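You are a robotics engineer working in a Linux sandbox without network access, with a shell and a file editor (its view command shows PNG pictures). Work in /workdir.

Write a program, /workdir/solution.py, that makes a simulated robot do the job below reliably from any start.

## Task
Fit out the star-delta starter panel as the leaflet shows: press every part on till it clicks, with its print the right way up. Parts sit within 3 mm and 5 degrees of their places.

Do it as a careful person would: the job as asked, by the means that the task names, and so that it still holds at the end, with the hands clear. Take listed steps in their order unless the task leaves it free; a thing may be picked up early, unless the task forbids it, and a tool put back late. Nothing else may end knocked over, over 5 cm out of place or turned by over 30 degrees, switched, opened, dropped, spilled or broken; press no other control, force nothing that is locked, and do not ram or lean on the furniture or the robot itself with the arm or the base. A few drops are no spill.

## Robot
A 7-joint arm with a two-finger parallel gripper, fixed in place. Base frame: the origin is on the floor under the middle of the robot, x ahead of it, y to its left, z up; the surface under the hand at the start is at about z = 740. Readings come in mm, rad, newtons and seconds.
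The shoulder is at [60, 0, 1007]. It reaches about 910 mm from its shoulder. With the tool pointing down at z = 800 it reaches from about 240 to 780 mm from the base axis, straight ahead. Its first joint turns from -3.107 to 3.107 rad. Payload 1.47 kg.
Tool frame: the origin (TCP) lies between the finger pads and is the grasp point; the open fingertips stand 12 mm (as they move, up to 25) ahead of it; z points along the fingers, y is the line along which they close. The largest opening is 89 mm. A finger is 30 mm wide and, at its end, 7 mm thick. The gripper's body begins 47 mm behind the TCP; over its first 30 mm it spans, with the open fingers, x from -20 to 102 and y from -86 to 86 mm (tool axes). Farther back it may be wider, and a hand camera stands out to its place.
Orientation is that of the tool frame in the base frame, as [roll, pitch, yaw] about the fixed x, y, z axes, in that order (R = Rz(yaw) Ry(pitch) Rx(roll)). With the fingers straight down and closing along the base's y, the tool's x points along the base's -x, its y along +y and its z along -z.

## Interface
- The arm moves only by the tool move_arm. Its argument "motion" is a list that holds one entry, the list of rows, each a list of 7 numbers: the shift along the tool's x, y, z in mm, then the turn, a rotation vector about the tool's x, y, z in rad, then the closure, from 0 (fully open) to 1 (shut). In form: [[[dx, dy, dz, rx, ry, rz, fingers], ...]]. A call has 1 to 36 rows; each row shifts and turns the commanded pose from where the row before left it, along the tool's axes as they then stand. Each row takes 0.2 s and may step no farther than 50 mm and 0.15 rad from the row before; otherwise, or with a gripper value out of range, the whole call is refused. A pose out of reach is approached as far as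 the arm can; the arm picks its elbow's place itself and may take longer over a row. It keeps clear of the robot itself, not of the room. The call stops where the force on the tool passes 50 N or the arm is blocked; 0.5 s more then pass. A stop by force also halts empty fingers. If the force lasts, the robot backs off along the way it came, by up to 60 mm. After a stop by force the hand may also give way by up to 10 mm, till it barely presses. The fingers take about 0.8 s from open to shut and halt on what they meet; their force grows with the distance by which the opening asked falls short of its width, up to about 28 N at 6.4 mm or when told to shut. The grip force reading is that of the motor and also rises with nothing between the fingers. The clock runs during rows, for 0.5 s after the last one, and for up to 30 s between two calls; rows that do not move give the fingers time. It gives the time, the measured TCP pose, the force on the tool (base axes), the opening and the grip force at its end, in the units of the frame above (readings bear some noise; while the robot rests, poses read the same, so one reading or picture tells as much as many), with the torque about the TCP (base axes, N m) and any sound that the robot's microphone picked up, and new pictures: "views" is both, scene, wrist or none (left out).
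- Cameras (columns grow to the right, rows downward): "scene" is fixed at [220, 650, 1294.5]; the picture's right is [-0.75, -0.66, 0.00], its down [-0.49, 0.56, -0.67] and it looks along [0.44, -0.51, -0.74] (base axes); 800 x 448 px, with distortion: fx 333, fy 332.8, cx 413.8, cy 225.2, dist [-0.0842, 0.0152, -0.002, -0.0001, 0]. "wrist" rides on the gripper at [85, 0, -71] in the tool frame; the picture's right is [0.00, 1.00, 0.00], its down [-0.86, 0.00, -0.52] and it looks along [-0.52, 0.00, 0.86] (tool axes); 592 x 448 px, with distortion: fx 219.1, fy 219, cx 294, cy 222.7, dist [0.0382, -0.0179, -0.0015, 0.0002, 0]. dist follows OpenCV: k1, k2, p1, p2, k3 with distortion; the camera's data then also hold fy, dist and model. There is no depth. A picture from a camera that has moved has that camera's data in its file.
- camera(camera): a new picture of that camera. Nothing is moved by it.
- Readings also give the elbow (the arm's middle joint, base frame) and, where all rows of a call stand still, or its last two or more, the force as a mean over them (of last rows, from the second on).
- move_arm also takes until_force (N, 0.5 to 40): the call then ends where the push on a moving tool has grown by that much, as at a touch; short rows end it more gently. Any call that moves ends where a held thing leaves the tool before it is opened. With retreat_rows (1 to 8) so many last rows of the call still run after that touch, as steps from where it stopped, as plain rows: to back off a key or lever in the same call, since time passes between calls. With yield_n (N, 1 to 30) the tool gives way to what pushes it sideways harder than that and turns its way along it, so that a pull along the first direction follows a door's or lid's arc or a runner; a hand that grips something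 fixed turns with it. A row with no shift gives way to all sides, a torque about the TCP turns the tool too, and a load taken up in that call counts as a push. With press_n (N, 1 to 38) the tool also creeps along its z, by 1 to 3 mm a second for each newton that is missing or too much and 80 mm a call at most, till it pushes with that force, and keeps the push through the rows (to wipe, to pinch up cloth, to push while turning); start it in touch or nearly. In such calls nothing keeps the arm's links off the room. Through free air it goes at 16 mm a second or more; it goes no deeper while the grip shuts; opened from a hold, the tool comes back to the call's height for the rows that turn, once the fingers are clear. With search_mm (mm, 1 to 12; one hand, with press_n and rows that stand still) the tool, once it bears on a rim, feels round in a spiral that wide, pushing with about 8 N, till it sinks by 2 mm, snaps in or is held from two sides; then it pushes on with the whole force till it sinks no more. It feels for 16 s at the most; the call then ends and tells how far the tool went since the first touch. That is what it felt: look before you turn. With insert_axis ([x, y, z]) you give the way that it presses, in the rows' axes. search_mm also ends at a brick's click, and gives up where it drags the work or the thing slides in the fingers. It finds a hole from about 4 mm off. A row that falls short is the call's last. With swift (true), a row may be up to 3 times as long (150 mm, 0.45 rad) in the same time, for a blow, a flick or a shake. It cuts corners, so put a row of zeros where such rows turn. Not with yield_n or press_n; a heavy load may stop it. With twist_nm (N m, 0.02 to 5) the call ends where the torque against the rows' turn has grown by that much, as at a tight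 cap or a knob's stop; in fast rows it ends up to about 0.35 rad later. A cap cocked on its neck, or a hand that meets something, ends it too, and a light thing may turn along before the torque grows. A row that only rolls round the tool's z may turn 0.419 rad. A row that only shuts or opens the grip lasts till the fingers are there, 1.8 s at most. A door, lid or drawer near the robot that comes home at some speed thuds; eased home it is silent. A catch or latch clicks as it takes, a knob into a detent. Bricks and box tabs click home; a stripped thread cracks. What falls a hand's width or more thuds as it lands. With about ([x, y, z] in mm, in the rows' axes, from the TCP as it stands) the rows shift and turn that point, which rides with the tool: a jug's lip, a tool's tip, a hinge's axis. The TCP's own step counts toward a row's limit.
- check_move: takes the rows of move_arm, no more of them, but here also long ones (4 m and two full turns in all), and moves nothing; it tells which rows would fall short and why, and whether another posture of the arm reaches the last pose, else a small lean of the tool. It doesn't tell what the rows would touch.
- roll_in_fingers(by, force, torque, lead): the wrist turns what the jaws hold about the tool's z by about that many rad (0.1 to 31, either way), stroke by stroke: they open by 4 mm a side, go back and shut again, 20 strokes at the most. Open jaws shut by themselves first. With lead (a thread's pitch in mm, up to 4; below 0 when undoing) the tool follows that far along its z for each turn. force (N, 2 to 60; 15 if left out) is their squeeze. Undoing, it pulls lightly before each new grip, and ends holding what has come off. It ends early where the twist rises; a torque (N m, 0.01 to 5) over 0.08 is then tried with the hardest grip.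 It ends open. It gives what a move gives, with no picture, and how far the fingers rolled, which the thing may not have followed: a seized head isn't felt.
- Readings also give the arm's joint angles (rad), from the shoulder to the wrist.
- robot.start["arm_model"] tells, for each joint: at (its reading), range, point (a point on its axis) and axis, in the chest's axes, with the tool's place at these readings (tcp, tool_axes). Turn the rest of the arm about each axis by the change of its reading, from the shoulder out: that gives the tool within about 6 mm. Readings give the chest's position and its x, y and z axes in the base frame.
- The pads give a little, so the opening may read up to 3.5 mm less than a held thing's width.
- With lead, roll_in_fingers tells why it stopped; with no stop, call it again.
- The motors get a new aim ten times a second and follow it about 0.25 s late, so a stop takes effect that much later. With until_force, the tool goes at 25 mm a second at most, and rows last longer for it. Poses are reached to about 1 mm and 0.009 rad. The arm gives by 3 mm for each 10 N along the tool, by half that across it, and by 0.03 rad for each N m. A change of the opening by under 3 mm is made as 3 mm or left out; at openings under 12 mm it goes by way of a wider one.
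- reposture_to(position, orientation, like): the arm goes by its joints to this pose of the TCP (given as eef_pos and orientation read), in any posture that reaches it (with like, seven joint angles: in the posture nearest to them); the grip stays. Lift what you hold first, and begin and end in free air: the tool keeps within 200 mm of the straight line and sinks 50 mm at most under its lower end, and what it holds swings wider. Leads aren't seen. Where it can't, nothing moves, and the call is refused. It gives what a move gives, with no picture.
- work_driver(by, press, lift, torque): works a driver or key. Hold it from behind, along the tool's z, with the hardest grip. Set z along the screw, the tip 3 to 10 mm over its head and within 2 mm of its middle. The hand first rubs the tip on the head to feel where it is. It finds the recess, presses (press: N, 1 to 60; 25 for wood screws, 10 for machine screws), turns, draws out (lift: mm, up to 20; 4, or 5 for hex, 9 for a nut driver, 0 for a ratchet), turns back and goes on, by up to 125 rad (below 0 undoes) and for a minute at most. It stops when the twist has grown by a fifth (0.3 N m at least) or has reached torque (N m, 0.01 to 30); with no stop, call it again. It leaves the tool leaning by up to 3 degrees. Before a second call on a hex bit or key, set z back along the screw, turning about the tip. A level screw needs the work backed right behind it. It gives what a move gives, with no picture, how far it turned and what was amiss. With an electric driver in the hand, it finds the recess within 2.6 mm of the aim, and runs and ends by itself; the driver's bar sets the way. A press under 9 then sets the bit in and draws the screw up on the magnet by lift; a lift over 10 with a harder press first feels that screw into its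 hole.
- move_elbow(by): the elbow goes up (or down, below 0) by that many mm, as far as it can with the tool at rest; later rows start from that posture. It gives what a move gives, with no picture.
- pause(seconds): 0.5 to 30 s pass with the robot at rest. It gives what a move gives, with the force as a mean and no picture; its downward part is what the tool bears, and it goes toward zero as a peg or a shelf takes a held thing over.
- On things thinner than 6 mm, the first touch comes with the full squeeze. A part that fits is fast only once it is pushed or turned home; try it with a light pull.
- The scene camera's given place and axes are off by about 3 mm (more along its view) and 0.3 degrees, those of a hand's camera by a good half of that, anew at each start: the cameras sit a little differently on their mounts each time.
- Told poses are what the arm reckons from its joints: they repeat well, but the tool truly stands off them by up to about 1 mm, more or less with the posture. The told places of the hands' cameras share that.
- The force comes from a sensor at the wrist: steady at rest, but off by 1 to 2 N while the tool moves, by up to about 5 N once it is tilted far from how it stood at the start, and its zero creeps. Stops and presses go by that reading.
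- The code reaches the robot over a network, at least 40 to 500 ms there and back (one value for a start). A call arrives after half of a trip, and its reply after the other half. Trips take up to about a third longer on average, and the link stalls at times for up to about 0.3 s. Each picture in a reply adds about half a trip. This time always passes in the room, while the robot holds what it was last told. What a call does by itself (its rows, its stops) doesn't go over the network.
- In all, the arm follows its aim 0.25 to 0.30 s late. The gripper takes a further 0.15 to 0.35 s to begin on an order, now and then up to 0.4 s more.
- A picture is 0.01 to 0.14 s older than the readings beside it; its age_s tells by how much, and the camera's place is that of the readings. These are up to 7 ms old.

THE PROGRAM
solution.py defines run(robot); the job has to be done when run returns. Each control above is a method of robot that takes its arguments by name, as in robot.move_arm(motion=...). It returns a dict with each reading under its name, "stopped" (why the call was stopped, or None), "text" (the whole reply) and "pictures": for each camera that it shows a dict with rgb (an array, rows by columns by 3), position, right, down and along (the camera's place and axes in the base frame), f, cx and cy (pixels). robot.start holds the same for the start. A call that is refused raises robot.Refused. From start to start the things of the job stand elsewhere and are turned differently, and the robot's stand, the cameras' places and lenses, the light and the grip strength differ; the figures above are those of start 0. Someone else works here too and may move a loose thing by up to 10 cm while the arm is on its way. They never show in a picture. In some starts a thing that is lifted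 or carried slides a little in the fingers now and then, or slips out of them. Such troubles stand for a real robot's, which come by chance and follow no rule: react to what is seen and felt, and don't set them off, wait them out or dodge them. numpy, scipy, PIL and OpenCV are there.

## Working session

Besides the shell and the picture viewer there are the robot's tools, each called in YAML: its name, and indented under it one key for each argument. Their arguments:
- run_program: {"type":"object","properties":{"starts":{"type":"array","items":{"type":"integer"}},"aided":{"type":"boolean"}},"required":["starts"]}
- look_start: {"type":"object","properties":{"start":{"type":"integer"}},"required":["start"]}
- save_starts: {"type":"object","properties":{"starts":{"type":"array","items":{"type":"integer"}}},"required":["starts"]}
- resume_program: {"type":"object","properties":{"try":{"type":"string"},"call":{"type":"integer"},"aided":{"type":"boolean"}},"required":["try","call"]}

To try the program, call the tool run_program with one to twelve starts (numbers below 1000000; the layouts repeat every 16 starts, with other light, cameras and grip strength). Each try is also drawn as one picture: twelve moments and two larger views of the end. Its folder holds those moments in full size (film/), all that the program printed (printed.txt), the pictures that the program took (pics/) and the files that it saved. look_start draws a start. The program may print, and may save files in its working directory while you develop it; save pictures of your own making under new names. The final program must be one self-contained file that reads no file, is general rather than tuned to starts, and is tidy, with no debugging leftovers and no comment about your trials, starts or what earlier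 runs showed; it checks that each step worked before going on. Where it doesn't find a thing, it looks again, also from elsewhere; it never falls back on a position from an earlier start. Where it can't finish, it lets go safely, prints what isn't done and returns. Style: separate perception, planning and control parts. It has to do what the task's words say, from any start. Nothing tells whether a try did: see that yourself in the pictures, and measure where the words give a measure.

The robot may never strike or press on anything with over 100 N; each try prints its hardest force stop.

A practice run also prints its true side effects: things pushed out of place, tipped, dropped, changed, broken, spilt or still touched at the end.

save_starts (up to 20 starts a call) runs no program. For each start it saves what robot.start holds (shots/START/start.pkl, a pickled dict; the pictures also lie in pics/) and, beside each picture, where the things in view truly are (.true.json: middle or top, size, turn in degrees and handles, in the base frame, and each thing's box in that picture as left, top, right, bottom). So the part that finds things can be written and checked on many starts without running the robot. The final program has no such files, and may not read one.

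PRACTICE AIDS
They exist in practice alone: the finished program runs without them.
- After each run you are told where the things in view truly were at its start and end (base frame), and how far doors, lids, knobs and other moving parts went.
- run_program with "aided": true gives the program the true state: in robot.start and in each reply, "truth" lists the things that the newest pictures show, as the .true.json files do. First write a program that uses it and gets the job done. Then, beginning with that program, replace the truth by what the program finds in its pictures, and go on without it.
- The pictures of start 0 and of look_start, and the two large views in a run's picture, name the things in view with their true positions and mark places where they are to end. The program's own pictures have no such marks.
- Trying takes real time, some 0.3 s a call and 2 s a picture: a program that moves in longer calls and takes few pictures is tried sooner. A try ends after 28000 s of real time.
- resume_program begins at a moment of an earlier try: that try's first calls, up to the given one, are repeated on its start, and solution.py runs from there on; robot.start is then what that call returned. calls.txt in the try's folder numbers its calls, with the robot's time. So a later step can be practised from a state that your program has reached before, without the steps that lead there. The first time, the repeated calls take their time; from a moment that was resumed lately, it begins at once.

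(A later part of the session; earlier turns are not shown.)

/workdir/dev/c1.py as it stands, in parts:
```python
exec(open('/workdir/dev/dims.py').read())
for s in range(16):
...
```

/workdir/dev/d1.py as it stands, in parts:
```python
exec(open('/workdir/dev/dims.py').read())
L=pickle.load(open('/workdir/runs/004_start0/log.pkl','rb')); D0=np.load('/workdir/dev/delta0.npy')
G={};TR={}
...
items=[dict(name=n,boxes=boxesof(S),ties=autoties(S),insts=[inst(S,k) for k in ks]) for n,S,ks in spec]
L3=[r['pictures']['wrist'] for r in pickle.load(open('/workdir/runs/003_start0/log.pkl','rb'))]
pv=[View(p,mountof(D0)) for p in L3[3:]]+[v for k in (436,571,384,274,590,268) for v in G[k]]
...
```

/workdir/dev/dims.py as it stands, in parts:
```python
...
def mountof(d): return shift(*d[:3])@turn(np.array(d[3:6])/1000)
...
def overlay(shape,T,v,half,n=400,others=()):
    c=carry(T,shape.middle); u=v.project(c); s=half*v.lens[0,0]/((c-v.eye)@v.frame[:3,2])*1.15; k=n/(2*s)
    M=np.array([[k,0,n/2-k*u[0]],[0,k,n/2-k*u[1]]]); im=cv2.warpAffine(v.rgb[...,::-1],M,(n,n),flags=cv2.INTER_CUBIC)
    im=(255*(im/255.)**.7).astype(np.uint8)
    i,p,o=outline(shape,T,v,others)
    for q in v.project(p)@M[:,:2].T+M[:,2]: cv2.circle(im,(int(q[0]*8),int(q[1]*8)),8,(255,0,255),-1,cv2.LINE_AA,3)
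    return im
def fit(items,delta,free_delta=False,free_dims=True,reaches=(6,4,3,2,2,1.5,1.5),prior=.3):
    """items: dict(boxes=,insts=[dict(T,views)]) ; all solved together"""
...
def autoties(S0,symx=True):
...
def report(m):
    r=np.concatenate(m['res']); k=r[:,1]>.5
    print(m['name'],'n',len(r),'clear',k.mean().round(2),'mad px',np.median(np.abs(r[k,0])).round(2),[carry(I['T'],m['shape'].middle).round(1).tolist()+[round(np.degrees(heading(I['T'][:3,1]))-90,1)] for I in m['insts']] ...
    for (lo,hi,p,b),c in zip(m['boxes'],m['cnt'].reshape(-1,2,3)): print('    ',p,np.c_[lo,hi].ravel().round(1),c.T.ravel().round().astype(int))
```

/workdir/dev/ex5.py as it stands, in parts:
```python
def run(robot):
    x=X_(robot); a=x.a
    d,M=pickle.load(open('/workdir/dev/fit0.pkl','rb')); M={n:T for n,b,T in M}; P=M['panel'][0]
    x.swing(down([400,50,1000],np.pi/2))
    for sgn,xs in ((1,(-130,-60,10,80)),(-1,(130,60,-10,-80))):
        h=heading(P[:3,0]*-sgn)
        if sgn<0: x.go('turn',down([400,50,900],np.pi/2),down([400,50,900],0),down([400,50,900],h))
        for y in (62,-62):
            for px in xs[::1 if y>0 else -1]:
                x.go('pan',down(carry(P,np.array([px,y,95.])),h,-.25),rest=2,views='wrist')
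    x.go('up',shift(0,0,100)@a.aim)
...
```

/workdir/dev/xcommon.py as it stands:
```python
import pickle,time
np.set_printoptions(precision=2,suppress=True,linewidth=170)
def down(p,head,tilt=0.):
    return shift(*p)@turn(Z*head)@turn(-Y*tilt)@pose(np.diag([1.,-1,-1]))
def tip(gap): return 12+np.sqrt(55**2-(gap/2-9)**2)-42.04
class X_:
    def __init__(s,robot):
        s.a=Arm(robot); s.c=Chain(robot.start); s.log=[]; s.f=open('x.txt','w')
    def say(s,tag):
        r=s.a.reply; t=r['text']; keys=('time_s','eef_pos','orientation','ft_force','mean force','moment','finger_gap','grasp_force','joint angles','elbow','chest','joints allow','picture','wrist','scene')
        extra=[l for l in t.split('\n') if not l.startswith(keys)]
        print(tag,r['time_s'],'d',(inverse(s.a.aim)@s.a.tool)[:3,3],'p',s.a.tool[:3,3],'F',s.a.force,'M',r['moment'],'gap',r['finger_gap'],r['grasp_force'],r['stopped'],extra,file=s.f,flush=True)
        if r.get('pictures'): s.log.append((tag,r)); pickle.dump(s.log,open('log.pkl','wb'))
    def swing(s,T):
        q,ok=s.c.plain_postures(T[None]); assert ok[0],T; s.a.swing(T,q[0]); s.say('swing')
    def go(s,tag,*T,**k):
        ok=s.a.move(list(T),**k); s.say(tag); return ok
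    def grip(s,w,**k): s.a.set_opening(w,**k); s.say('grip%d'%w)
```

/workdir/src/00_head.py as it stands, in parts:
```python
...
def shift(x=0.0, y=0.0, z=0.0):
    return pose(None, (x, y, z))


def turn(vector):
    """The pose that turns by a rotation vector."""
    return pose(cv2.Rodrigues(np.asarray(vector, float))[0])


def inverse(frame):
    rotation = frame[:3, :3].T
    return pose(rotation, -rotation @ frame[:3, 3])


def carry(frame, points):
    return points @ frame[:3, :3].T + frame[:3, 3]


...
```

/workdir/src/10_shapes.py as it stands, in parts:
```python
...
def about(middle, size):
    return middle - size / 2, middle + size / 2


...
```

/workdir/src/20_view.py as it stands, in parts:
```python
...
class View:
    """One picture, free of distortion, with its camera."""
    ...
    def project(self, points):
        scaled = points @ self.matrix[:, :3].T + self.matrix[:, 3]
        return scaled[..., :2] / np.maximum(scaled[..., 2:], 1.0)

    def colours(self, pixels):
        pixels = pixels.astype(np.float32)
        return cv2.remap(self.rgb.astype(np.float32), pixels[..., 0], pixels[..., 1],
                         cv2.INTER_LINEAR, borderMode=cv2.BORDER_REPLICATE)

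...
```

```bash
cd /workdir && grep -v '^pan\|^aux' runs/006_start0/x.txt | cut -c1-260
```

```text
swing 2.5 d [ 0.  -0.1  0.2] p [399.9  50.  999.8] F [-0.2  0.1  0. ] M [-0.01, -0.01, 0.01] gap 88.9 0.1 None []
turn 22.8 d [ 0.2  0.1 -0.2] p [399.9  49.8 900.2] F [ 0.1  0.1 -0.2] M [0.0, 0.02, 0.0] gap 88.9 0.1 None []
up 37.8 d [-0.49  0.09  0.12] p [353.1 -79.8 935. ] F [ 0.3  0.1 -0.2] M [0.01, 0.03, 0.0] gap 88.9 0.1 None []
up 50.8 d [-0.08  0.21 -0.4 ] p [345.2  66.1 930.4] F [-0.1  0.1 -0.1] M [-0.04, -0.04, 0.0] gap 88.9 0.1 None []
swing 54.7 d [1.06 0.18 0.05] p [ 501.5 -252.8  939.5] F [ 0.1  0.2 -0.4] M [-0.03, 0.0, 0.01] gap 88.9 0.0 None []
grip62 56.2 d [ 0.43 -0.14  0.15] p [ 501.6 -252.1  939.4] F [ 0.   0.  -0.3] M [0.01, 0.0, 0.0] gap 62.0 0.1 None []
hover 57.8 d [-0.05 -0.29 -0.15] p [ 501.6 -251.6  859.7] F [ 0.3  -0.1  -0.44] M [0.02, 0.01, 0.0] gap 62.0 0.0 None []
down 59.6 d [ 0.56  0.43 -0.15] p [ 501.1 -252.4  809.7] F [ 0.  -0.1 -0.3] M [0.01, -0.01, -0.01] gap 62.0 0.0 None []
grip0 61.7 d [ 0.15  0.4  -0.45] p [ 501. -252.  810.] F [ 0.07  0.07 -0.04] M [0.01, -0.04, -0.01] gap 40.0 27.8 None []
lift 63.4 d [-0.2  -0.14 -0.35] p [ 501.4 -251.5  909.9] F [ 0.  -0.1 -1.9] M [0.03, -0.02, 0.0] gap 40.0 27.7 None []
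carry 66.4 d [-0.2   0.26 -0.35] p [352.9 -23.3 847.4] F [ 0.59 -0.07 -2.16] M [-0.01, 0.03, 0.0] gap 40.0 27.5 None []
touch 68.6 d [0. 0. 0.] p [352.9 -23.1 823.3] F [ 0.2  0.  -1.7] M [0.0, 0.02, 0.0] gap 40.0 28.0 stopped in row 7: the force on the tool changed by as much as was asked; the commanded pose now lies on the row's line, as far along as the tool got ["stopped in 
press10 70.4 d [-0.91 -1.09  4.5 ] p [354.  -22.2 818.8] F [-1.93  4.37  5.39] M [0.24, 0.16, -0.03] gap 40.0 27.5 None []
press20 72.2 d [ 0.  -0.2  0.1] p [354.2 -22.2 818.7] F [-5.89  4.81 17.98] M [0.26, 0.38, -0.04] gap 40.0 27.9 None []
press30 74.1 d [-0.59  0.5   1.3 ] p [353.7 -21.6 817.4] F [-10.67   6.9   27.18] M [0.11, 0.37, -0.1] gap 40.0 28.0 None ['heard: snap']
press38 75.9 d [0. 0. 0.] p [353.7 -21.6 817.4] F [-15.08   7.87  36.17] M [0.1, 0.45, -0.11] gap 40.0 27.9 None []
grip56 78.2 d [-0.1  0.1  0. ] p [353.6 -21.5 817.4] F [0.02 0.23 0.01] M [-0.01, 0.04, 0.01] gap 56.3 0.0 None []
away 79.7 d [ 1.99  1.06 13.75] p [352.1 -25.5 933.3] F [ 0.1 -0.2  0.1] M [0.04, 0.01, 0.01] gap 56.3 0.1 None []
swing 81.6 d [ 0.7   0.55 -0.27] p [ 403.7 -248.4  948.6] F [ 0.1  0.2 -0.2] M [-0.02, 0.01, 0.0] gap 56.3 0.0 None []
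grip64 82.9 d [ 0.62 -0.17 -0.17] p [ 404.4 -248.2  948.5] F [ 0.05  0.06 -0.14] M [-0.01, 0.0, 0.0] gap 64.5 0.0 None []
hover 84.4 d [0.16 0.16 0.53] p [ 404.  -247.8  867.8] F [ 0.38 -0.12 -0.5 ] M [-0.07, 0.0, 0.01] gap 64.5 0.0 None []
down 86.2 d [-0.15  0.2   0.43] p [ 403.9 -247.5  817.9] F [-0.1 -0.2 -0.1] M [0.03, -0.01, 0.01] gap 64.5 0.2 None []
grip0 88.6 d [-0.22 -0.01  0.13] p [ 404.1 -247.4  818.2] F [0.05 0.11 0.1 ] M [-0.1, -0.01, 0.04] gap 42.0 27.4 None []
lift 90.2 d [-0.63  0.63  0.63] p [ 403.4 -247.1  917.7] F [ 0.1  0.2 -3.6] M [-0.03, 0.0, 0.01] gap 42.0 27.9 None []
carry 93.3 d [-0.5   0.93 -0.07] p [353.7  36.8 855.9] F [ 0.52  0.22 -3.9 ] M [-0.05, 0.01, 0.01] gap 42.0 27.6 None []
touch 95.4 d [0. 0. 0.] p [354.1  36.8 834.2] F [-0.1  0.  -3.3] M [-0.01, -0.02, 0.0] gap 42.0 27.7 stopped in row 7: the force on the tool changed by as much as was asked; the commanded pose now lies on the row's line, as far along as the tool got ["stopped 
press10 97.3 d [-0.3 -0.2  0.1] p [354.3  37.1 834.1] F [-4.8   1.44  6.4 ] M [-0.15, 0.11, -0.06] gap 42.0 27.6 None []
press20 99.2 d [-0.  -0.2  0. ] p [354.5  37.1 834.1] F [-9.28  3.17 15.92] M [-0.19, 0.31, -0.15] gap 42.0 27.8 None []
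press30 101.0 d [-0.8 -0.1  0.1] p [354.6  37.9 834. ] F [-12.75   4.2   25.89] M [-0.37, 0.46, -0.18] gap 42.0 27.7 None []
press38 102.8 d [-0.5  -0.2   0.19] p [354.8  38.4 833.8] F [-16.52   5.54  34.71] M [-0.55, 0.7, -0.29] gap 42.0 27.9 None []
grip58 105.4 d [ 0.   0.1 -0.1] p [354.7  38.4 833.9] F [-0.07  0.23 -0.49] M [-0.02, 0.01, -0.01] gap 57.6 0.1 None []
away 106.8 d [ 4.4   1.63 13.73] p [353.   31.9 942.1] F [0.2 0.1 0.2] M [-0.01, 0.02, -0.01] gap 57.6 0.0 None []
swing 110.6 d [ 0.19  0.05 -0.42] p [478.4 405.8 941.4] F [ 0.   0.3 -0.2] M [-0.05, 0.0, -0.01] gap 57.6 0.1 None []
grip67 111.9 d [ 0.21 -0.05 -0.42] p [478.3 405.8 941.4] F [ 0.03  0.33 -0.25] M [-0.05, 0.01, -0.01] gap 66.4 0.2 None []
hover 113.4 d [-0.16 -0.23  0.48] p [478.2 405.4 860.5] F [ 0.34  0.28 -0.59] M [-0.05, 0.01, 0.0] gap 66.4 0.1 None []
down 115.3 d [ 0.21 -0.05 -0.02] p [478.3 405.8 811. ] F [-0.2  0.  -0.3] M [0.0, -0.03, 0.0] gap 66.4 0.1 None []
grip0 117.4 d [ 0.19  0.05 -0.42] p [478.4 405.8 811.4] F [0.04 0.13 0.1 ] M [-0.01, -0.02, 0.0] gap 44.9 27.0 None []
lift 119.2 d [-0.43 -0.9  -0.02] p [477.6 405.  911. ] F [ 0.2  0.2 -1.6] M [-0.03, 0.04, 0.0] gap 44.9 27.7 None []
carry 122.2 d [-0.96 -0.19 -0.22] p [476.9 104.5 848.7] F [ 0.32  0.2  -1.58] M [-0.01, 0.02, 0.0] gap 44.9 27.7 None []
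touch 124.4 d [0. 0. 0.] p [477.2 105.  827.1] F [-0.5  0.1  1. ] M [-0.05, 0.02, -0.01] gap 44.9 27.9 stopped in row 7: the force on the tool changed by as much as was asked; the commanded pose now lies on the row's line, as far along as the tool got ["stoppe
press10 126.2 d [0.4 0.8 0.2] p [478.  105.4 826.9] F [-2.29 -0.92  7.6 ] M [-0.15, 0.0, -0.03] gap 44.9 28.1 None []
press20 128.1 d [ 0.2  0.1 -0. ] p [478.1 105.6 826.9] F [-6.76 -1.3  17.91] M [-0.27, 0.14, -0.05] gap 44.9 28.0 None []
press30 130.0 d [0.3 0.1 0.1] p [478.2 105.9 826.8] F [-12.44  -1.64  28.09] M [-0.36, 0.26, -0.11] gap 44.9 28.3 None []
press38 131.8 d [ 0.5 -0.1 -0.1] p [478.1 106.4 826.9] F [-16.49  -2.19  36.35] M [-0.45, 0.29, -0.12] gap 44.9 27.6 None []
grip61 134.2 d [ 0.5   0.1  -0.01] p [478.2 106.9 826.9] F [-0.09  0.26 -0.12] M [-0.04, 0.01, 0.0] gap 61.2 0.0 None []
away 135.8 d [-2.56 -1.99 18.38] p [475.1 102.9 930.1] F [-0.3  0.1  0.1] M [-0.01, -0.03, 0.0] gap 61.2 0.1 None []
swing 138.0 d [-0.15  0.5   0.12] p [ 565.  -390.6  914.8] F [ 0.1  0.  -0.1] M [0.0, 0.01, -0.01] gap 61.2 0.0 None []
grip58 139.4 d [ 0.    0.18 -0.48] p [ 565.2 -390.3  915.4] F [ 0.04  0.26 -0.13] M [-0.06, -0.02, -0.01] gap 58.3 0.0 None []
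hover 140.9 d [ 0.07 -0.04 -0.28] p [ 565.3 -390.1  835.2] F [ 0.2   0.01 -0.46] M [-0.02, -0.03, -0.01] gap 58.3 0.1 None []
down 142.8 d [ 0.06 -0.13  0.22] p [ 565.3 -390.   784.7] F [0.3 0.  0. ] M [0.0, 0.04, 0.0] gap 58.3 0.1 None []
grip0 144.9 d [ 0.15 -0.15 -0.28] p [ 565.4 -390.   785.2] F [ 0.32 -0.01  0.43] M [-0.03, 0.02, 0.0] gap 36.1 28.0 None []
lift 146.6 d [-0.1   0.19  0.32] p [ 565.1 -390.3  884.6] F [ 0.2  0.3 -0.9] M [-0.04, 0.02, -0.01] gap 36.1 28.0 None []
carry 150.8 d [-0.09 -0.58  0.12] p [351.8 -79.7 822.3] F [ 0.35 -0.15 -0.78] M [0.02, -0.01, 0.0] gap 36.1 28.4 None []
touch 153.2 d [0. 0. 0.] p [353.5 -80.3 793.1] F [ 2.  -2.3 -3.2] M [-0.23, -0.08, 0.01] gap 36.1 28.0 stopped in row 7: the force on the tool changed by as much as was asked; the commanded pose now lies on the row's line, as far along as the tool got ['heard:
press10 155.1 d [0. 0. 0.] p [353.5 -80.3 793.1] F [-1.22  1.32  9.59] M [-0.04, 0.08, -0.04] gap 36.1 27.6 None []
press20 157.0 d [-0.   0.1  0. ] p [353.6 -80.3 793.1] F [-4.86  2.45 18.87] M [-0.02, 0.19, -0.03] gap 36.1 28.0 None []
press30 158.9 d [0. 0. 0.] p [353.6 -80.3 793.1] F [-9.12  3.65 29.47] M [0.03, 0.31, -0.03] gap 36.1 27.9 None []
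press38 160.7 d [-0.1  0.1  0.3] p [353.7 -80.4 792.8] F [-12.35   4.31  37.38] M [0.08, 0.39, -0.02] gap 36.1 27.5 None []
grip52 163.0 d [ 0.1 -0.3 -0. ] p [353.4 -80.3 792.8] F [0.05 0.1  0.21] M [-0.03, -0.02, 0.0] gap 51.7 0.1 None []
away 164.5 d [ 0.11 -1.58 13.52] p [350.8 -79.5 908.9] F [ 0.2  0.  -0.1] M [0.0, 0.0, 0.0] gap 51.7 0.1 None []
```

View /workdir/runs/006_start0/film.png

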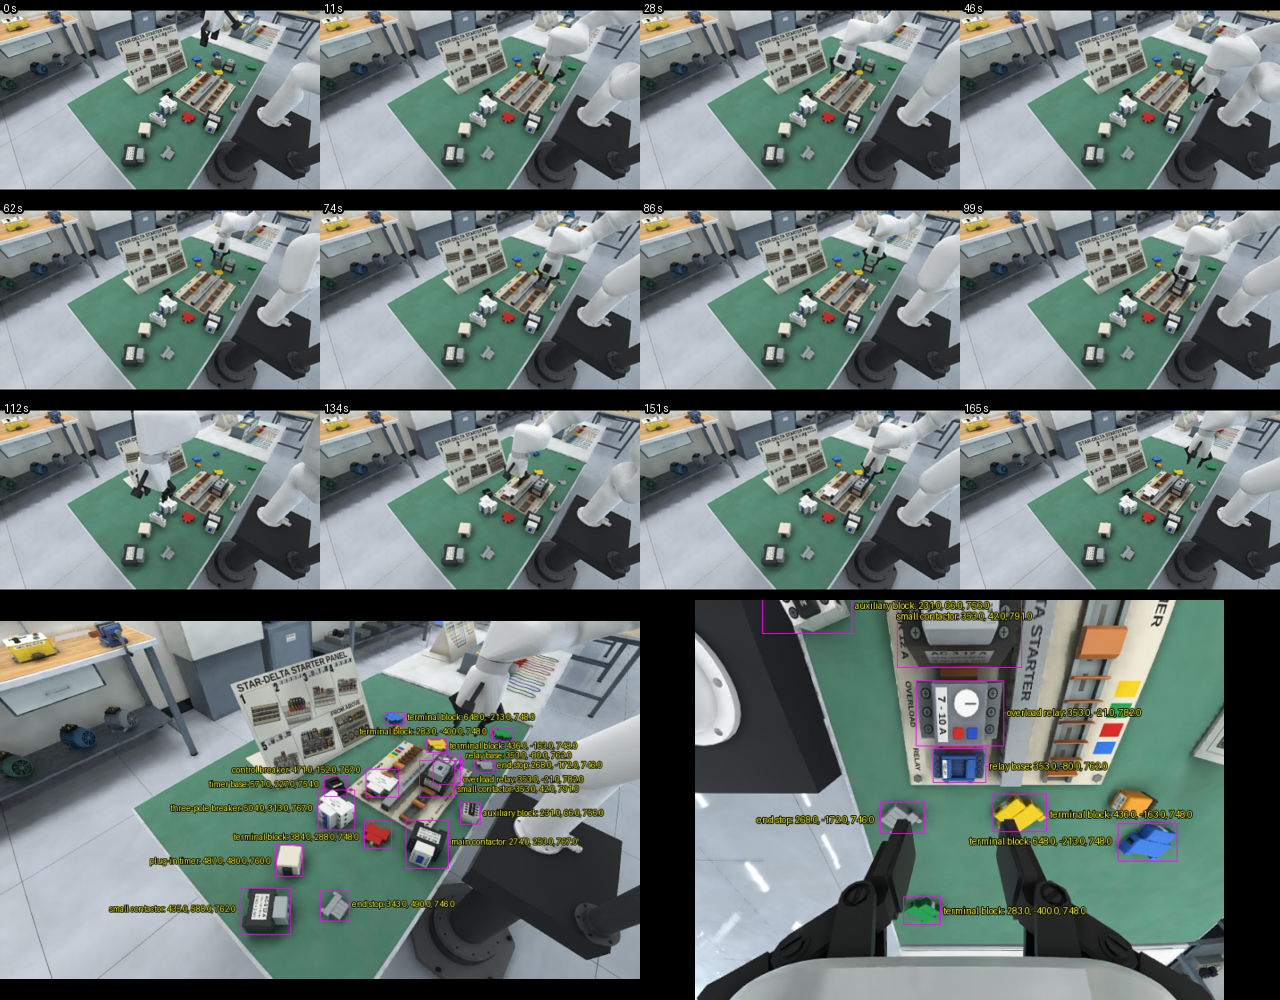

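```bash
cd /workdir
python - <<'EOF'
import pickle,cv2,numpy as np
L=pickle.load(open('runs/006_start0/log.pkl','rb'))
P=[r['pictures']['wrist']['rgb'][:330,:,::-1] for t,r in L if t=='pan']
A=[r['pictures']['wrist']['rgb'][:330,:,::-1] for t,r in L if t=='aux']
ims=[P[i] for i in (0,1,2,3,5,7,9,12)]+[A[1]]
cv2.imwrite('v/a.png',np.vstack([np.hstack(ims[i:i+3]) for i in range(0,9,3)]))
print([r['text'] for t,r in L if t=='touch'][-1])
EOF
```

```text
time_s: 153.2
eef_pos: [353.5, -80.3, 793.1]
orientation: [3.14, 0.002, 1.571]
ft_force: [2.0, -2.3, -3.2]
moment: [-0.23, -0.08, 0.01]
finger_gap: 36.1
grasp_force: 28.0
joint angles: [-0.464, -0.19, 0.216, 2.834, 0.082, 0.494, -1.895]
elbow: [60.1, 12.0, 1303.9]
joints allow a turn about the tool's z of: [5.76, -1.222]
chest position: [0.0, -0.0, 1007.1]
chest axes: [[1.0, 0.0, -0.0001], [0.0, 1.0, 0.0001], [0.0001, -0.0001, 1.0]]
heard: snap
stopped in row 7: the force on the tool changed by as much as was asked; the commanded pose now lies on the row's line, as far along as the tool got
```

View /workdir/v/a.png

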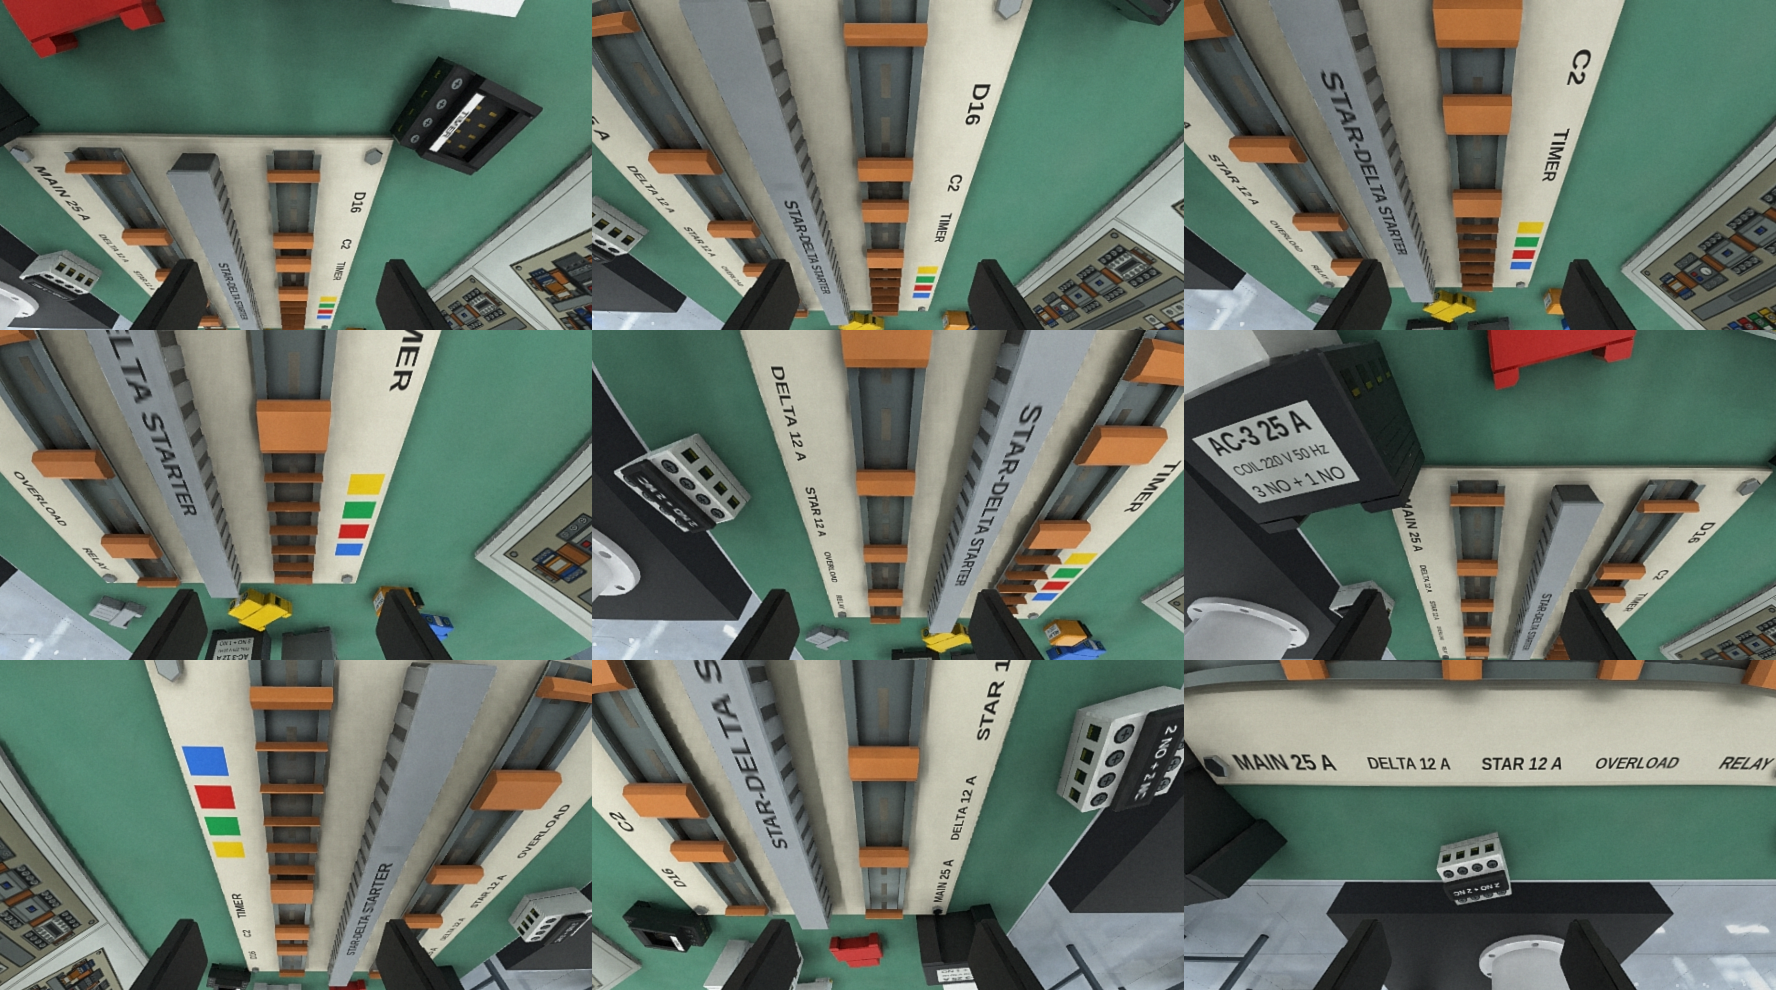

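```bash
cd /workdir && cat > dev/p1.py <<'EOF'
exec(open('/workdir/dev/dims.py').read())
L=pickle.load(open('/workdir/runs/006_start0/log.pkl','rb'))
d,M=pickle.load(open('/workdir/dev/fit0.pkl','rb')); pb=[b for n,b,T in M if n=='panel'][0]; P=[T for n,b,T in M if n=='panel'][0][0]
pv=[View(r['pictures']['wrist'],mountof(d)) for t,r in L if t=='pan']
out=[]
for yc in (62,-62):
    sc=12; gx=np.arange(-155,155,1/sc); gz=np.arange(30,8,-1/sc); acc=[]
    for v in pv:
        e=carry(inverse(P),v.eye)
        if abs(e[1]-yc)>20: continue
        f=v.rgb.astype(np.float32); o=np.clip((f[...,0]-f[...,2])/(f.sum(2)+10)/.36,0,1)
        m=[]
        for y in (-10,-5,0,5,10):
            pts=np.stack([*np.meshgrid(gx,gz),np.full((len(gz),len(gx)),yc+y)],-1)[...,[0,2,1]]
            uv=v.project(carry(P,pts)).astype(np.float32)
            a=cv2.remap(o,uv[...,0],uv[...,1],cv2.INTER_LINEAR); a[(uv[...,1]<3)|(uv[...,1]>255)]=1; m.append(a)
        acc.append(np.mean(m,0))
    m=np.min(acc,0); im=cv2.cvtColor((255*m).astype(np.uint8),cv2.COLOR_GRAY2BGR)
    for x in range(-150,151,5):
        cv2.line(im,(int((x+155)*sc),0),(int((x+155)*sc),12 if x%10 else 30),(0,255,255))
        if x%10==0: cv2.putText(im,str(x),(int((x+155)*sc)+2,25),0,.5,(0,255,255))
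    for z in range(10,30,5): im[int((30-z)*sc),::6]=(255,0,255)
    out+=[im[:,:1860],im[:,1860:3720]]
    for z in (14,16,18,20,22):
        r=m[int((30-z)*sc)]>.5; e=gx[1:][r[1:]!=r[:-1]]; print(yc,z,e.round(1))
cv2.imwrite('/workdir/v/a.png',np.vstack(out))
EOF
python dev/p1.py
```

```text
62 14 [-147.7 -140.3  -87.   -70.   -51.9  -31.7    8.3   32.5   43.7   47.9   64.2   67.7   85.    88.1  103.2  108.   123.6  127.8  140.1  147.8]
62 16 [-147.8 -140.6  -87.   -70.2  -52.5  -31.7    8.4   32.2   43.3   48.6   64.6   68.    85.    89.3  102.7  108.9  124.1  128.3  140.3  147.9]
62 18 [-147.9 -141.1  -85.3  -70.5  -51.8  -32.6    9.1   31.4   44.1   48.3   64.9   68.3   85.    89.2  103.5  109.8  124.6  128.7  140.7  147.4]
62 20 [-148.1 -147.4 -145.3 -142.4  -83.7  -71.7  -50.7  -33.9   10.4   30.6   44.8   47.3   65.3   67.8   85.1   87.4  104.4  108.8  125.2  127.9  142.   144.8]
62 22 [-148.2 -144.7  -82.   -73.1  -49.6  -36.    12.8   29.    45.5   46.2   66.3   66.4  106.5  106.7  145.4  148.3]
-62 14 [-152.3 -144.9  -90.5  -73.9  -29.2  -13.2   31.8   48.4   92.5  116.   145.7  153.1]
-62 16 [-152.7 -152.7 -152.4 -145.1  -90.5  -74.1  -28.7  -13.2   32.3   48.4   93.6  116.7  145.8  153.1]
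-62 18 [-152.8 -152.7 -152.5 -145.8  -88.7  -74.7  -27.7  -13.4   33.4   47.4   94.6  116.4  146.4  153.2]
-62 20 [-152.9 -152.7 -152.6 -147.1  -86.9  -76.1  -25.9  -14.7   35.4   46.3   96.3  114.3  147.8  153.3]
-62 22 [-152.9 -152.8 -152.7 -148.4  -85.2  -77.7  -24.   -16.7   37.4   44.4   98.5  112.1  149.1  153.3]
```

View /workdir/v/a.png

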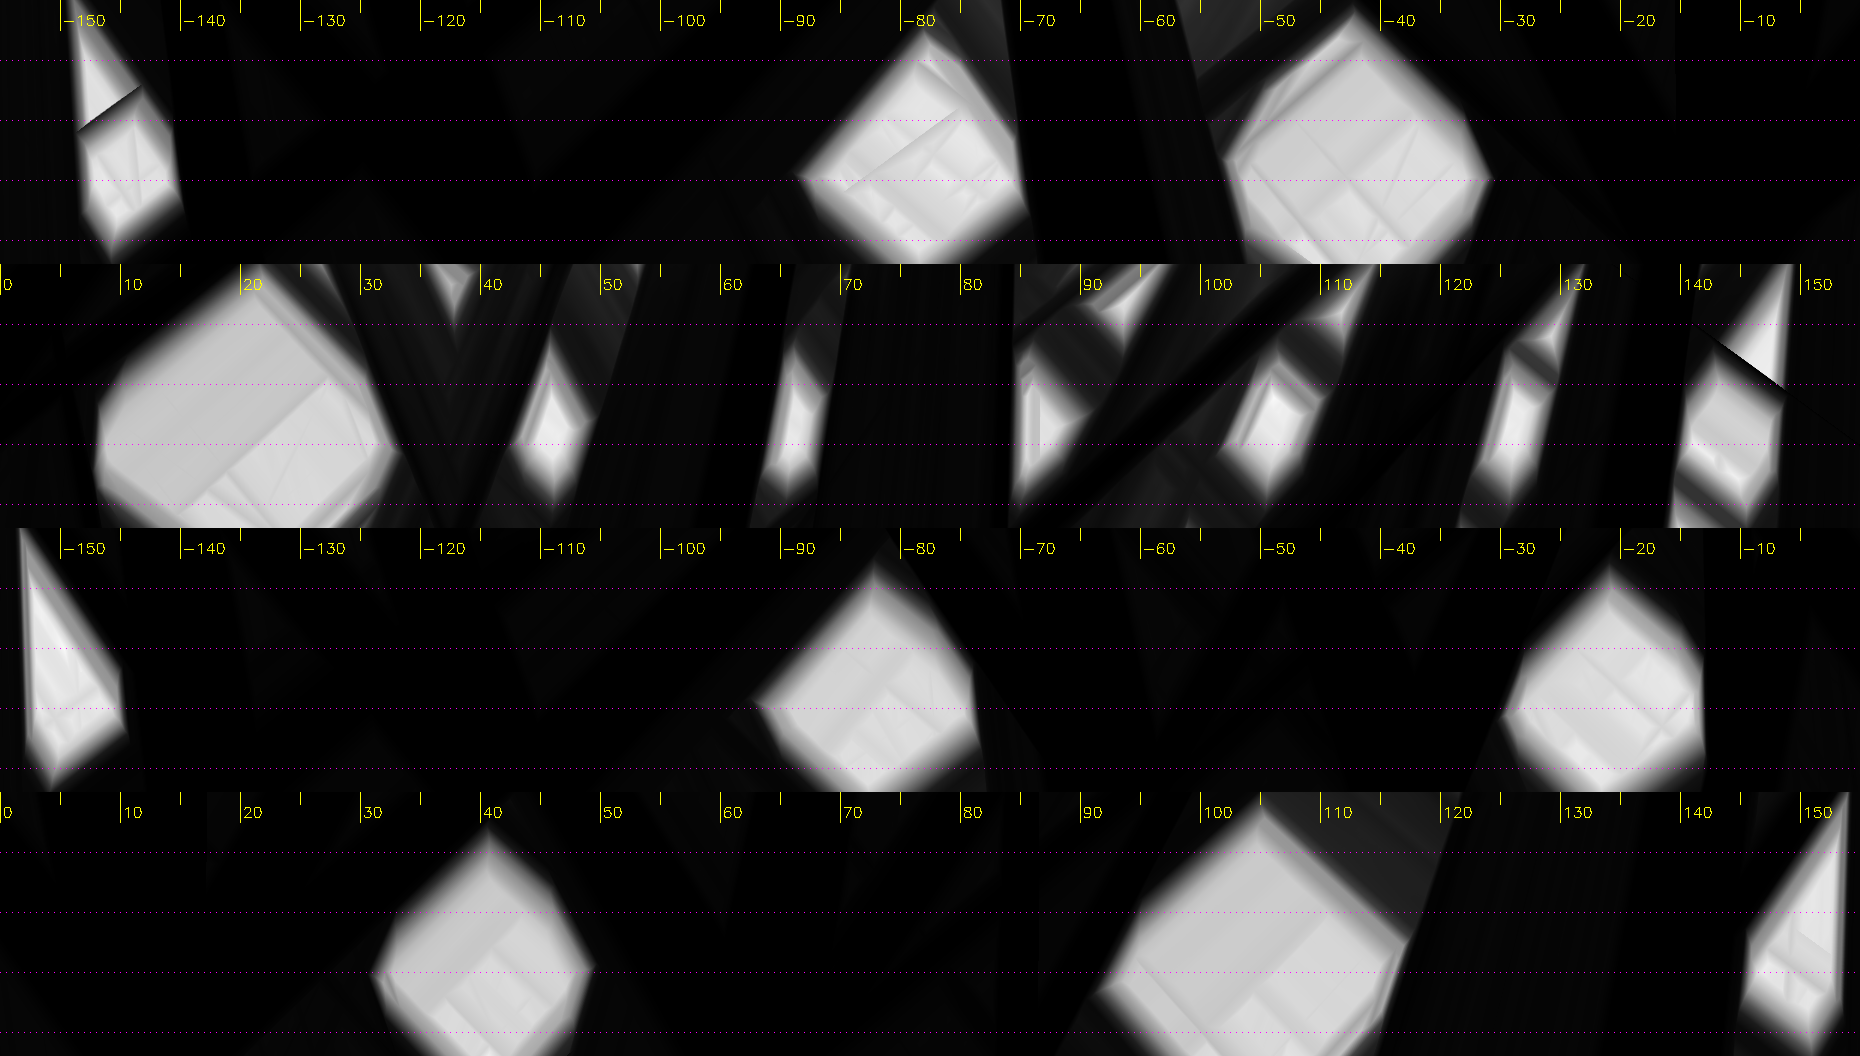

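```bash
cd /workdir && cat > dev/p2.py <<'EOF'
exec(open('/workdir/dev/dims.py').read())
L=pickle.load(open('/workdir/runs/006_start0/log.pkl','rb'))
d,M=pickle.load(open('/workdir/dev/fit0.pkl','rb')); P=[T for n,b,T in M if n=='panel'][0][0]
pv=[View(r['pictures']['wrist'],mountof(d)) for t,r in L if t in('pan','aux')]
L3=[r['pictures']['wrist'] for r in pickle.load(open('/workdir/runs/003_start0/log.pkl','rb'))]
pv+=[View(p,mountof(d)) for p in L3[3:]]
SL={62:[(-113,54),(-61,18),(-11.5,40),(38,12),(56,16),(76,16),(96,16),(116,16),(134,12)],-62:[(-117,55),(-51,45),(9.5,45),(71,45),(130,30)]}
boxes=[box(CREAM,330,250,(0,5),.3),box(GREY,295,24,(5,35.5),.3)]; ties=[]; lows=[];ups=[]
for y,sl in SL.items():
    e=[x+s*(w/2+.5) for x,w in sl for s in (-1,1)]; e=[e[0]-7]+e+[e[-1]+7]
    boxes.append(box(SLATE,310,about(y,35),(5,12.8),0))
    for a,b in zip(e[::2],e[1::2]):
        c=min(3,(b-a)/2-.3); lows.append(len(boxes)); ups.append(len(boxes)+1)
        boxes+=[box(ORANGE,(a,b),about(y,35),(12.8,17.5),0),box(ORANGE,(a+c,b-c),about(y,35),(17.5,22.7),0)]
        for s in (0,1): ties+=[[(lows[-1],s,1,1),(ups[-1],s,1,-1)]]
        ties+=[[(lows[-1],1,2,1),(ups[-1],0,2,-1)],[(lows[-1],0,2,1),(2,1,2,-1)]]
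ties+=[[(0,0,2,1)],[(0,0,0,1),(0,1,0,1)],[(0,0,1,1),(0,1,1,1)]]
boxes+=[box(p,about(56+20*i,14),(98,120),(5,5),0) for i,p in enumerate((YELLOW,GREEN,RED,BLUE))]
for b in range(len(boxes)): pass
m=dict(name='panel',boxes=boxes,kw=dict(edge_step=3,face_step=50),ties=lambda S:[],insts=[dict(T=P,views=pv)])
def T2(S):
    t=list(ties)
    return t
m['ties']=T2
aux=dict(name='aux',boxes=[box(WHITE,44,40,(0,32)),box(BLACK,42,14,(32,32))],insts=[dict(T=shift(231,66,740)@turn(Z*np.radians(107)),views=pv[3:20])])
aux['ties']=autoties(Shape(aux['boxes']))
import itertools
_S=Shape
def Shape(b,**k):
    b=[(lo,hi,p,bv) for lo,hi,p,bv in b]; return _S(b,**k)
d=fit([m,aux],d,True,True,reaches=(3,3,2,2,2,2,1.5,1.5,1.5)); print(d)
report(m);report(aux)
ims=[overlay(aux['shape'],aux['insts'][0]['T'],pv[j],35,310) for j in (5,12,13,16,17,18)]
cv2.imwrite('/workdir/v/a.png',np.hstack(ims))
EOF
python dev/p2.py
```

```text
[ 0.93  1.17  3.6   1.08  3.61 -2.89]
panel n 15661 clear 0.83 mad px 0.31 [[415.3, 49.8, 757.5, np.float64(-89.9)]]
     10 [-165.   165.  -125.   125.     0.     4.5] [135 125 362 404  30 419]
     8 [-147.6  146.9  -12.    11.7    5.1   34.9] [  6   8  95 184  29  11]
     7 [-155.3  155.1   44.4   79.3    4.9   12.8] [  7   6 168 266  10  81]
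     3 [-147.3 -140.4   44.4   79.2   12.8   17.3] [14 27  4  8  0  9]
     3 [-144.7 -143.6   44.4   79.2   17.3   21.9] [ 9 20  2  3  0 12]
     3 [-84.9 -70.3  44.5  79.   12.8  17. ] [ 4 28  4  6  0  5]
     3 [-82.8 -73.2  44.5  79.   17.   20.9] [15 21  5 13  0 22]
     3 [-51.4 -32.4  44.6  79.   12.8  17.3] [18 13  3  6  0  5]
     3 [-49.  -34.   44.6  79.   17.3  21.1] [11  9  9 22  0 14]
     3 [ 8.5 31.6 44.6 79.1 12.8 16.9] [24 26  6  8  0  9]
     3 [11.5 28.5 44.6 79.1 16.9 21.1] [19 19 17 23  0 20]
     3 [44.4 47.1 44.3 79.  12.8 17.6] [15  3  3  4  0  2]
     3 [45.9 46.2 44.3 79.  17.6 21.7] [21 19  2  4  0 17]
     3 [64.8 67.2 44.5 79.1 12.8 16.9] [13  2  4  5  0  0]
     3 [65.6 66.5 44.5 79.1 16.9 21.1] [31 18  3  5  0 27]
     3 [84.6 87.4 44.5 79.2 12.8 17.9] [15  1  2  4  0  0]
     3 [85.7 86.9 44.5 79.2 17.9 21.1] [22  9  0  0  0 15]
     3 [104.5 107.5  44.7  79.1  12.8  17.1] [8 2 2 3 0 0]
     3 [105.7 106.5  44.7  79.1  17.1  21.1] [11 11  1  3  0 13]
     3 [124.7 127.4  44.6  79.2  12.8  17.3] [17  1  2  3  0  1]
     3 [125.6 126.9  44.6  79.2  17.3  20.9] [19 15  0  0  0  9]
     3 [140.7 147.3  44.3  79.1  12.8  17.4] [19 13  5  7  0  7]
     3 [143.7 145.   44.3  79.1  17.4  21.9] [12 10  3  2  0  7]
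     7 [-154.6  155.4  -79.7  -44.6    5.    12.3] [  8   5 271 321  25 107]
     3 [-152.3 -145.2  -79.6  -44.8   12.8   16.6] [21 24  3  5  9  3]
     3 [-149.7 -148.3  -79.6  -44.8   16.6   21.2] [ 9 12  2  2  0  8]
     3 [-89.3 -74.2 -79.6 -44.9  12.8  16.6] [24 44  6  7 17  5]
     3 [-86.7 -77.2 -79.6 -44.9  16.6  21.2] [ 9 23 11 14  0  9]
     3 [-28.3 -13.3 -79.5 -45.   12.8  17.1] [48 60  9 12 20  9]
     3 [-25.2 -16.  -79.5 -45.   17.1  21.5] [18 16 10  6  0  8]
     3 [ 32.6  47.8 -79.5 -44.9  12.8  16.8] [37 42  6  7 16  7]
     3 [ 35.   45.7 -79.5 -44.9  16.8  20.8] [15 16 14 11  0 10]
     3 [ 93.6 114.8 -79.4 -45.   12.8  15.9] [21 21  2  5 11  4]
     3 [ 96.4 111.8 -79.4 -45.   15.9  20.7] [14  5 16 16  0 16]
     3 [145.7 152.8 -79.5 -44.6  12.8  16.2] [25 15  4  6  5  7]
     3 [148.9 149.8 -79.5 -44.6  16.2  21.1] [21  2  2  2  0  6]
     4 [ 48.8  63.2  98.3 120.1   5.    5. ] [23 27 17 19  0  0]
     1 [ 68.8  83.2  98.3 120.1   5.    5. ] [28 27 19 21  0  0]
     2 [ 88.7 103.1  98.3 120.1   5.    5. ] [26 24 18 18  0  0]
     5 [108.7 123.2  98.3 120.    5.    5. ] [23 24 16 13  0  0]
aux n 1254 clear 0.73 mad px 0.47 [[231.6, 65.5, 755.7, np.float64(-253.0)]]
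     9 [-22.1  22.1 -20.   20.   -0.   31.3] [67 58 65 25  6 10]
     6 [-20.9  20.9  -6.9   6.9  32.   32. ] [ 8  1  9 20  0  0]
```

View /workdir/v/a.png

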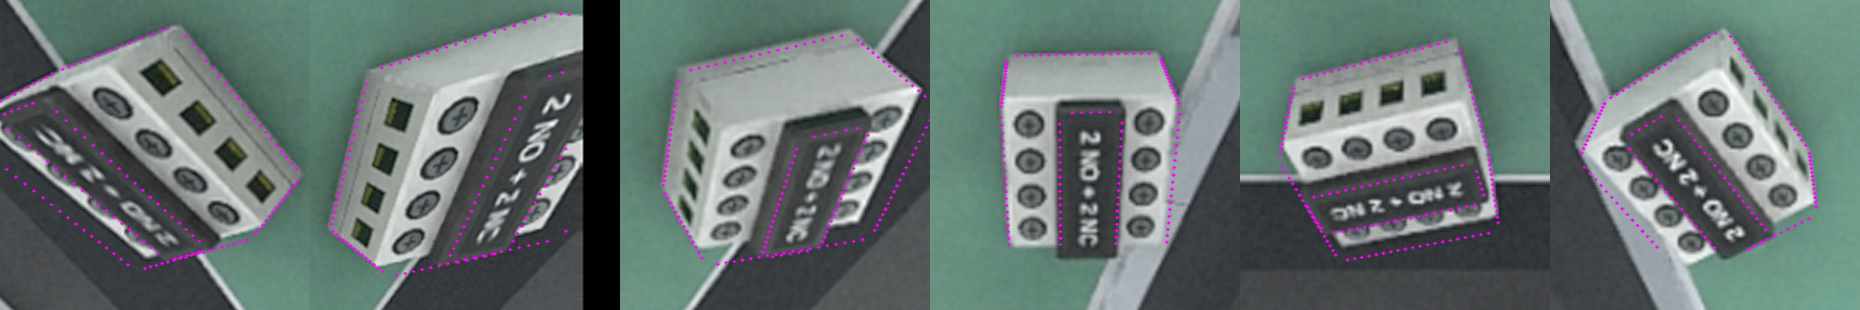

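```bash
cd /workdir
cat > dev/p3.py <<'EOF'
exec(open('/workdir/dev/dims.py').read())
L=pickle.load(open('/workdir/runs/006_start0/log.pkl','rb'))
d=[ 0.93,1.17,3.6,1.08,3.61,-2.89]
pv=[View(r['pictures']['wrist'],mountof(d)) for t,r in L if t in('pan','aux')]
aux=dict(name='aux',boxes=[box(WHITE,44,40,(0,27)),box(BLACK,44,16,(27,32),.5)],insts=[dict(T=shift(231,66,740)@turn(Z*np.radians(107)),views=pv[3:20])])
aux['ties']=autoties(Shape(aux['boxes']))
d=fit([aux],d,False,True,reaches=(6,4,3,3,2,2,2,2,1.5,1.5,1.5)); report(aux)
ims=[overlay(aux['shape'],aux['insts'][0]['T'],pv[j],35,310) for j in (5,12,13,16,17,18)]
# top prints
d0,M=pickle.load(open('/workdir/dev/fit0.pkl','rb')); M={n:T for n,b,T in M}
L4=pickle.load(open('/workdir/runs/004_start0/log.pkl','rb')); G={}
for t,r in L4: G.setdefault(t['centre'][0],[]).append(View(r['pictures']['wrist'],mountof(d0)))
def top(T,z,vs,h=25,sc=9,mc=.35):
    g=(np.arange(2*h*sc)+.5)/sc-h; pts=np.stack([*np.meshgrid(g,-g),np.full((len(g),)*2,z)],-1); acc=[]
    for v in vs:
        e=carry(inverse(T),v.eye)-[0,0,z]
        u=v.project(carry(T,np.array([0,0,z])))
        if e[2]/np.linalg.norm(e)>mc and np.linalg.norm(e)<170 and 30<u[1]<300 and 30<u[0]<560: acc.append(v.colours(v.project(carry(T,pts))))
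    im=(255*(np.mean(acc,0)[...,::-1]/255)**.7).astype(np.uint8).copy()
    for x in range(-20,21,10):
        for y in range(-20,21,10): cv2.drawMarker(im,((x+h)*sc,(h-y)*sc),(255,0,255),0,6)
    return cv2.resize(im,(465,465))
tops=[top(aux['insts'][0]['T'],32,pv[16:]),top(M['small'][0],80,G[404]),top(M['main'][0],80,G[274]),top(M['ovl'][0],69,G[501]),top(M['timer'][0],60,G[487]),top(M['relay'][0],42,G[590],mc=.2),top(M['rbase'][0],28.5,G[565]),top(M['tbase'][0],28.5,G[571])]
cv2.imwrite('/workdir/v/a.png',np.vstack([np.hstack(ims),np.hstack(tops[:4]),np.hstack(tops[4:])]))
for n,b,T in pickle.load(open('/workdir/dev/fit0.pkl','rb'))[1][:-1]:
    print(n,[ [p]+np.c_[lo,hi].ravel().round(1).tolist() for lo,hi,p,bv in b])
EOF
python dev/p3.py
```

```text
aux n 1039 clear 0.98 mad px 0.35 [[231.7, 65.5, 755.8, np.float64(-253.1)]]
     9 [-22.   22.  -20.1  20.1  -0.   25.8] [62 52 88 52  7 36]
     6 [-22.   22.   -7.8   7.8  25.8  31.5] [ 4  7 19 39  0 23]
numpy/_core/fromnumeric.py:3860: RuntimeWarning: Mean of empty slice.
  return _methods._mean(a, axis=axis, dtype=dtype,
numpy/_core/_methods.py:144: RuntimeWarning: invalid value encountered in scalar divide
  ret = ret.dtype.type(ret / rcount)
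Traceback (most recent call last):
  File "/workdir/dev/p3.py", line 23, in <module>
    tops=[top(aux['insts'][0]['T'],32,pv[16:]),top(M['small'][0],80,G[404]),top(M['main'][0],80,G[274]),top(M['ovl'][0],69,G[501]),top(M['timer'][0],60,G[487]),top(M['relay'][0],42,G[590],mc=.2),top(M['rbase'][0],28.5,G[565]),top(M['tbase'][0],28.5,G[571])]
                                                                            ~~~^^^^^^^^^^^^^^^^^^^^^^^^
  File "/workdir/dev/p3.py", line 19, in top
    im=(255*(np.mean(acc,0)[...,::-1]/255)**.7).astype(np.uint8).copy()
             ~~~~~~~~~~~~~~^^^^^^^^^^
IndexError: invalid index to scalar variable.
```

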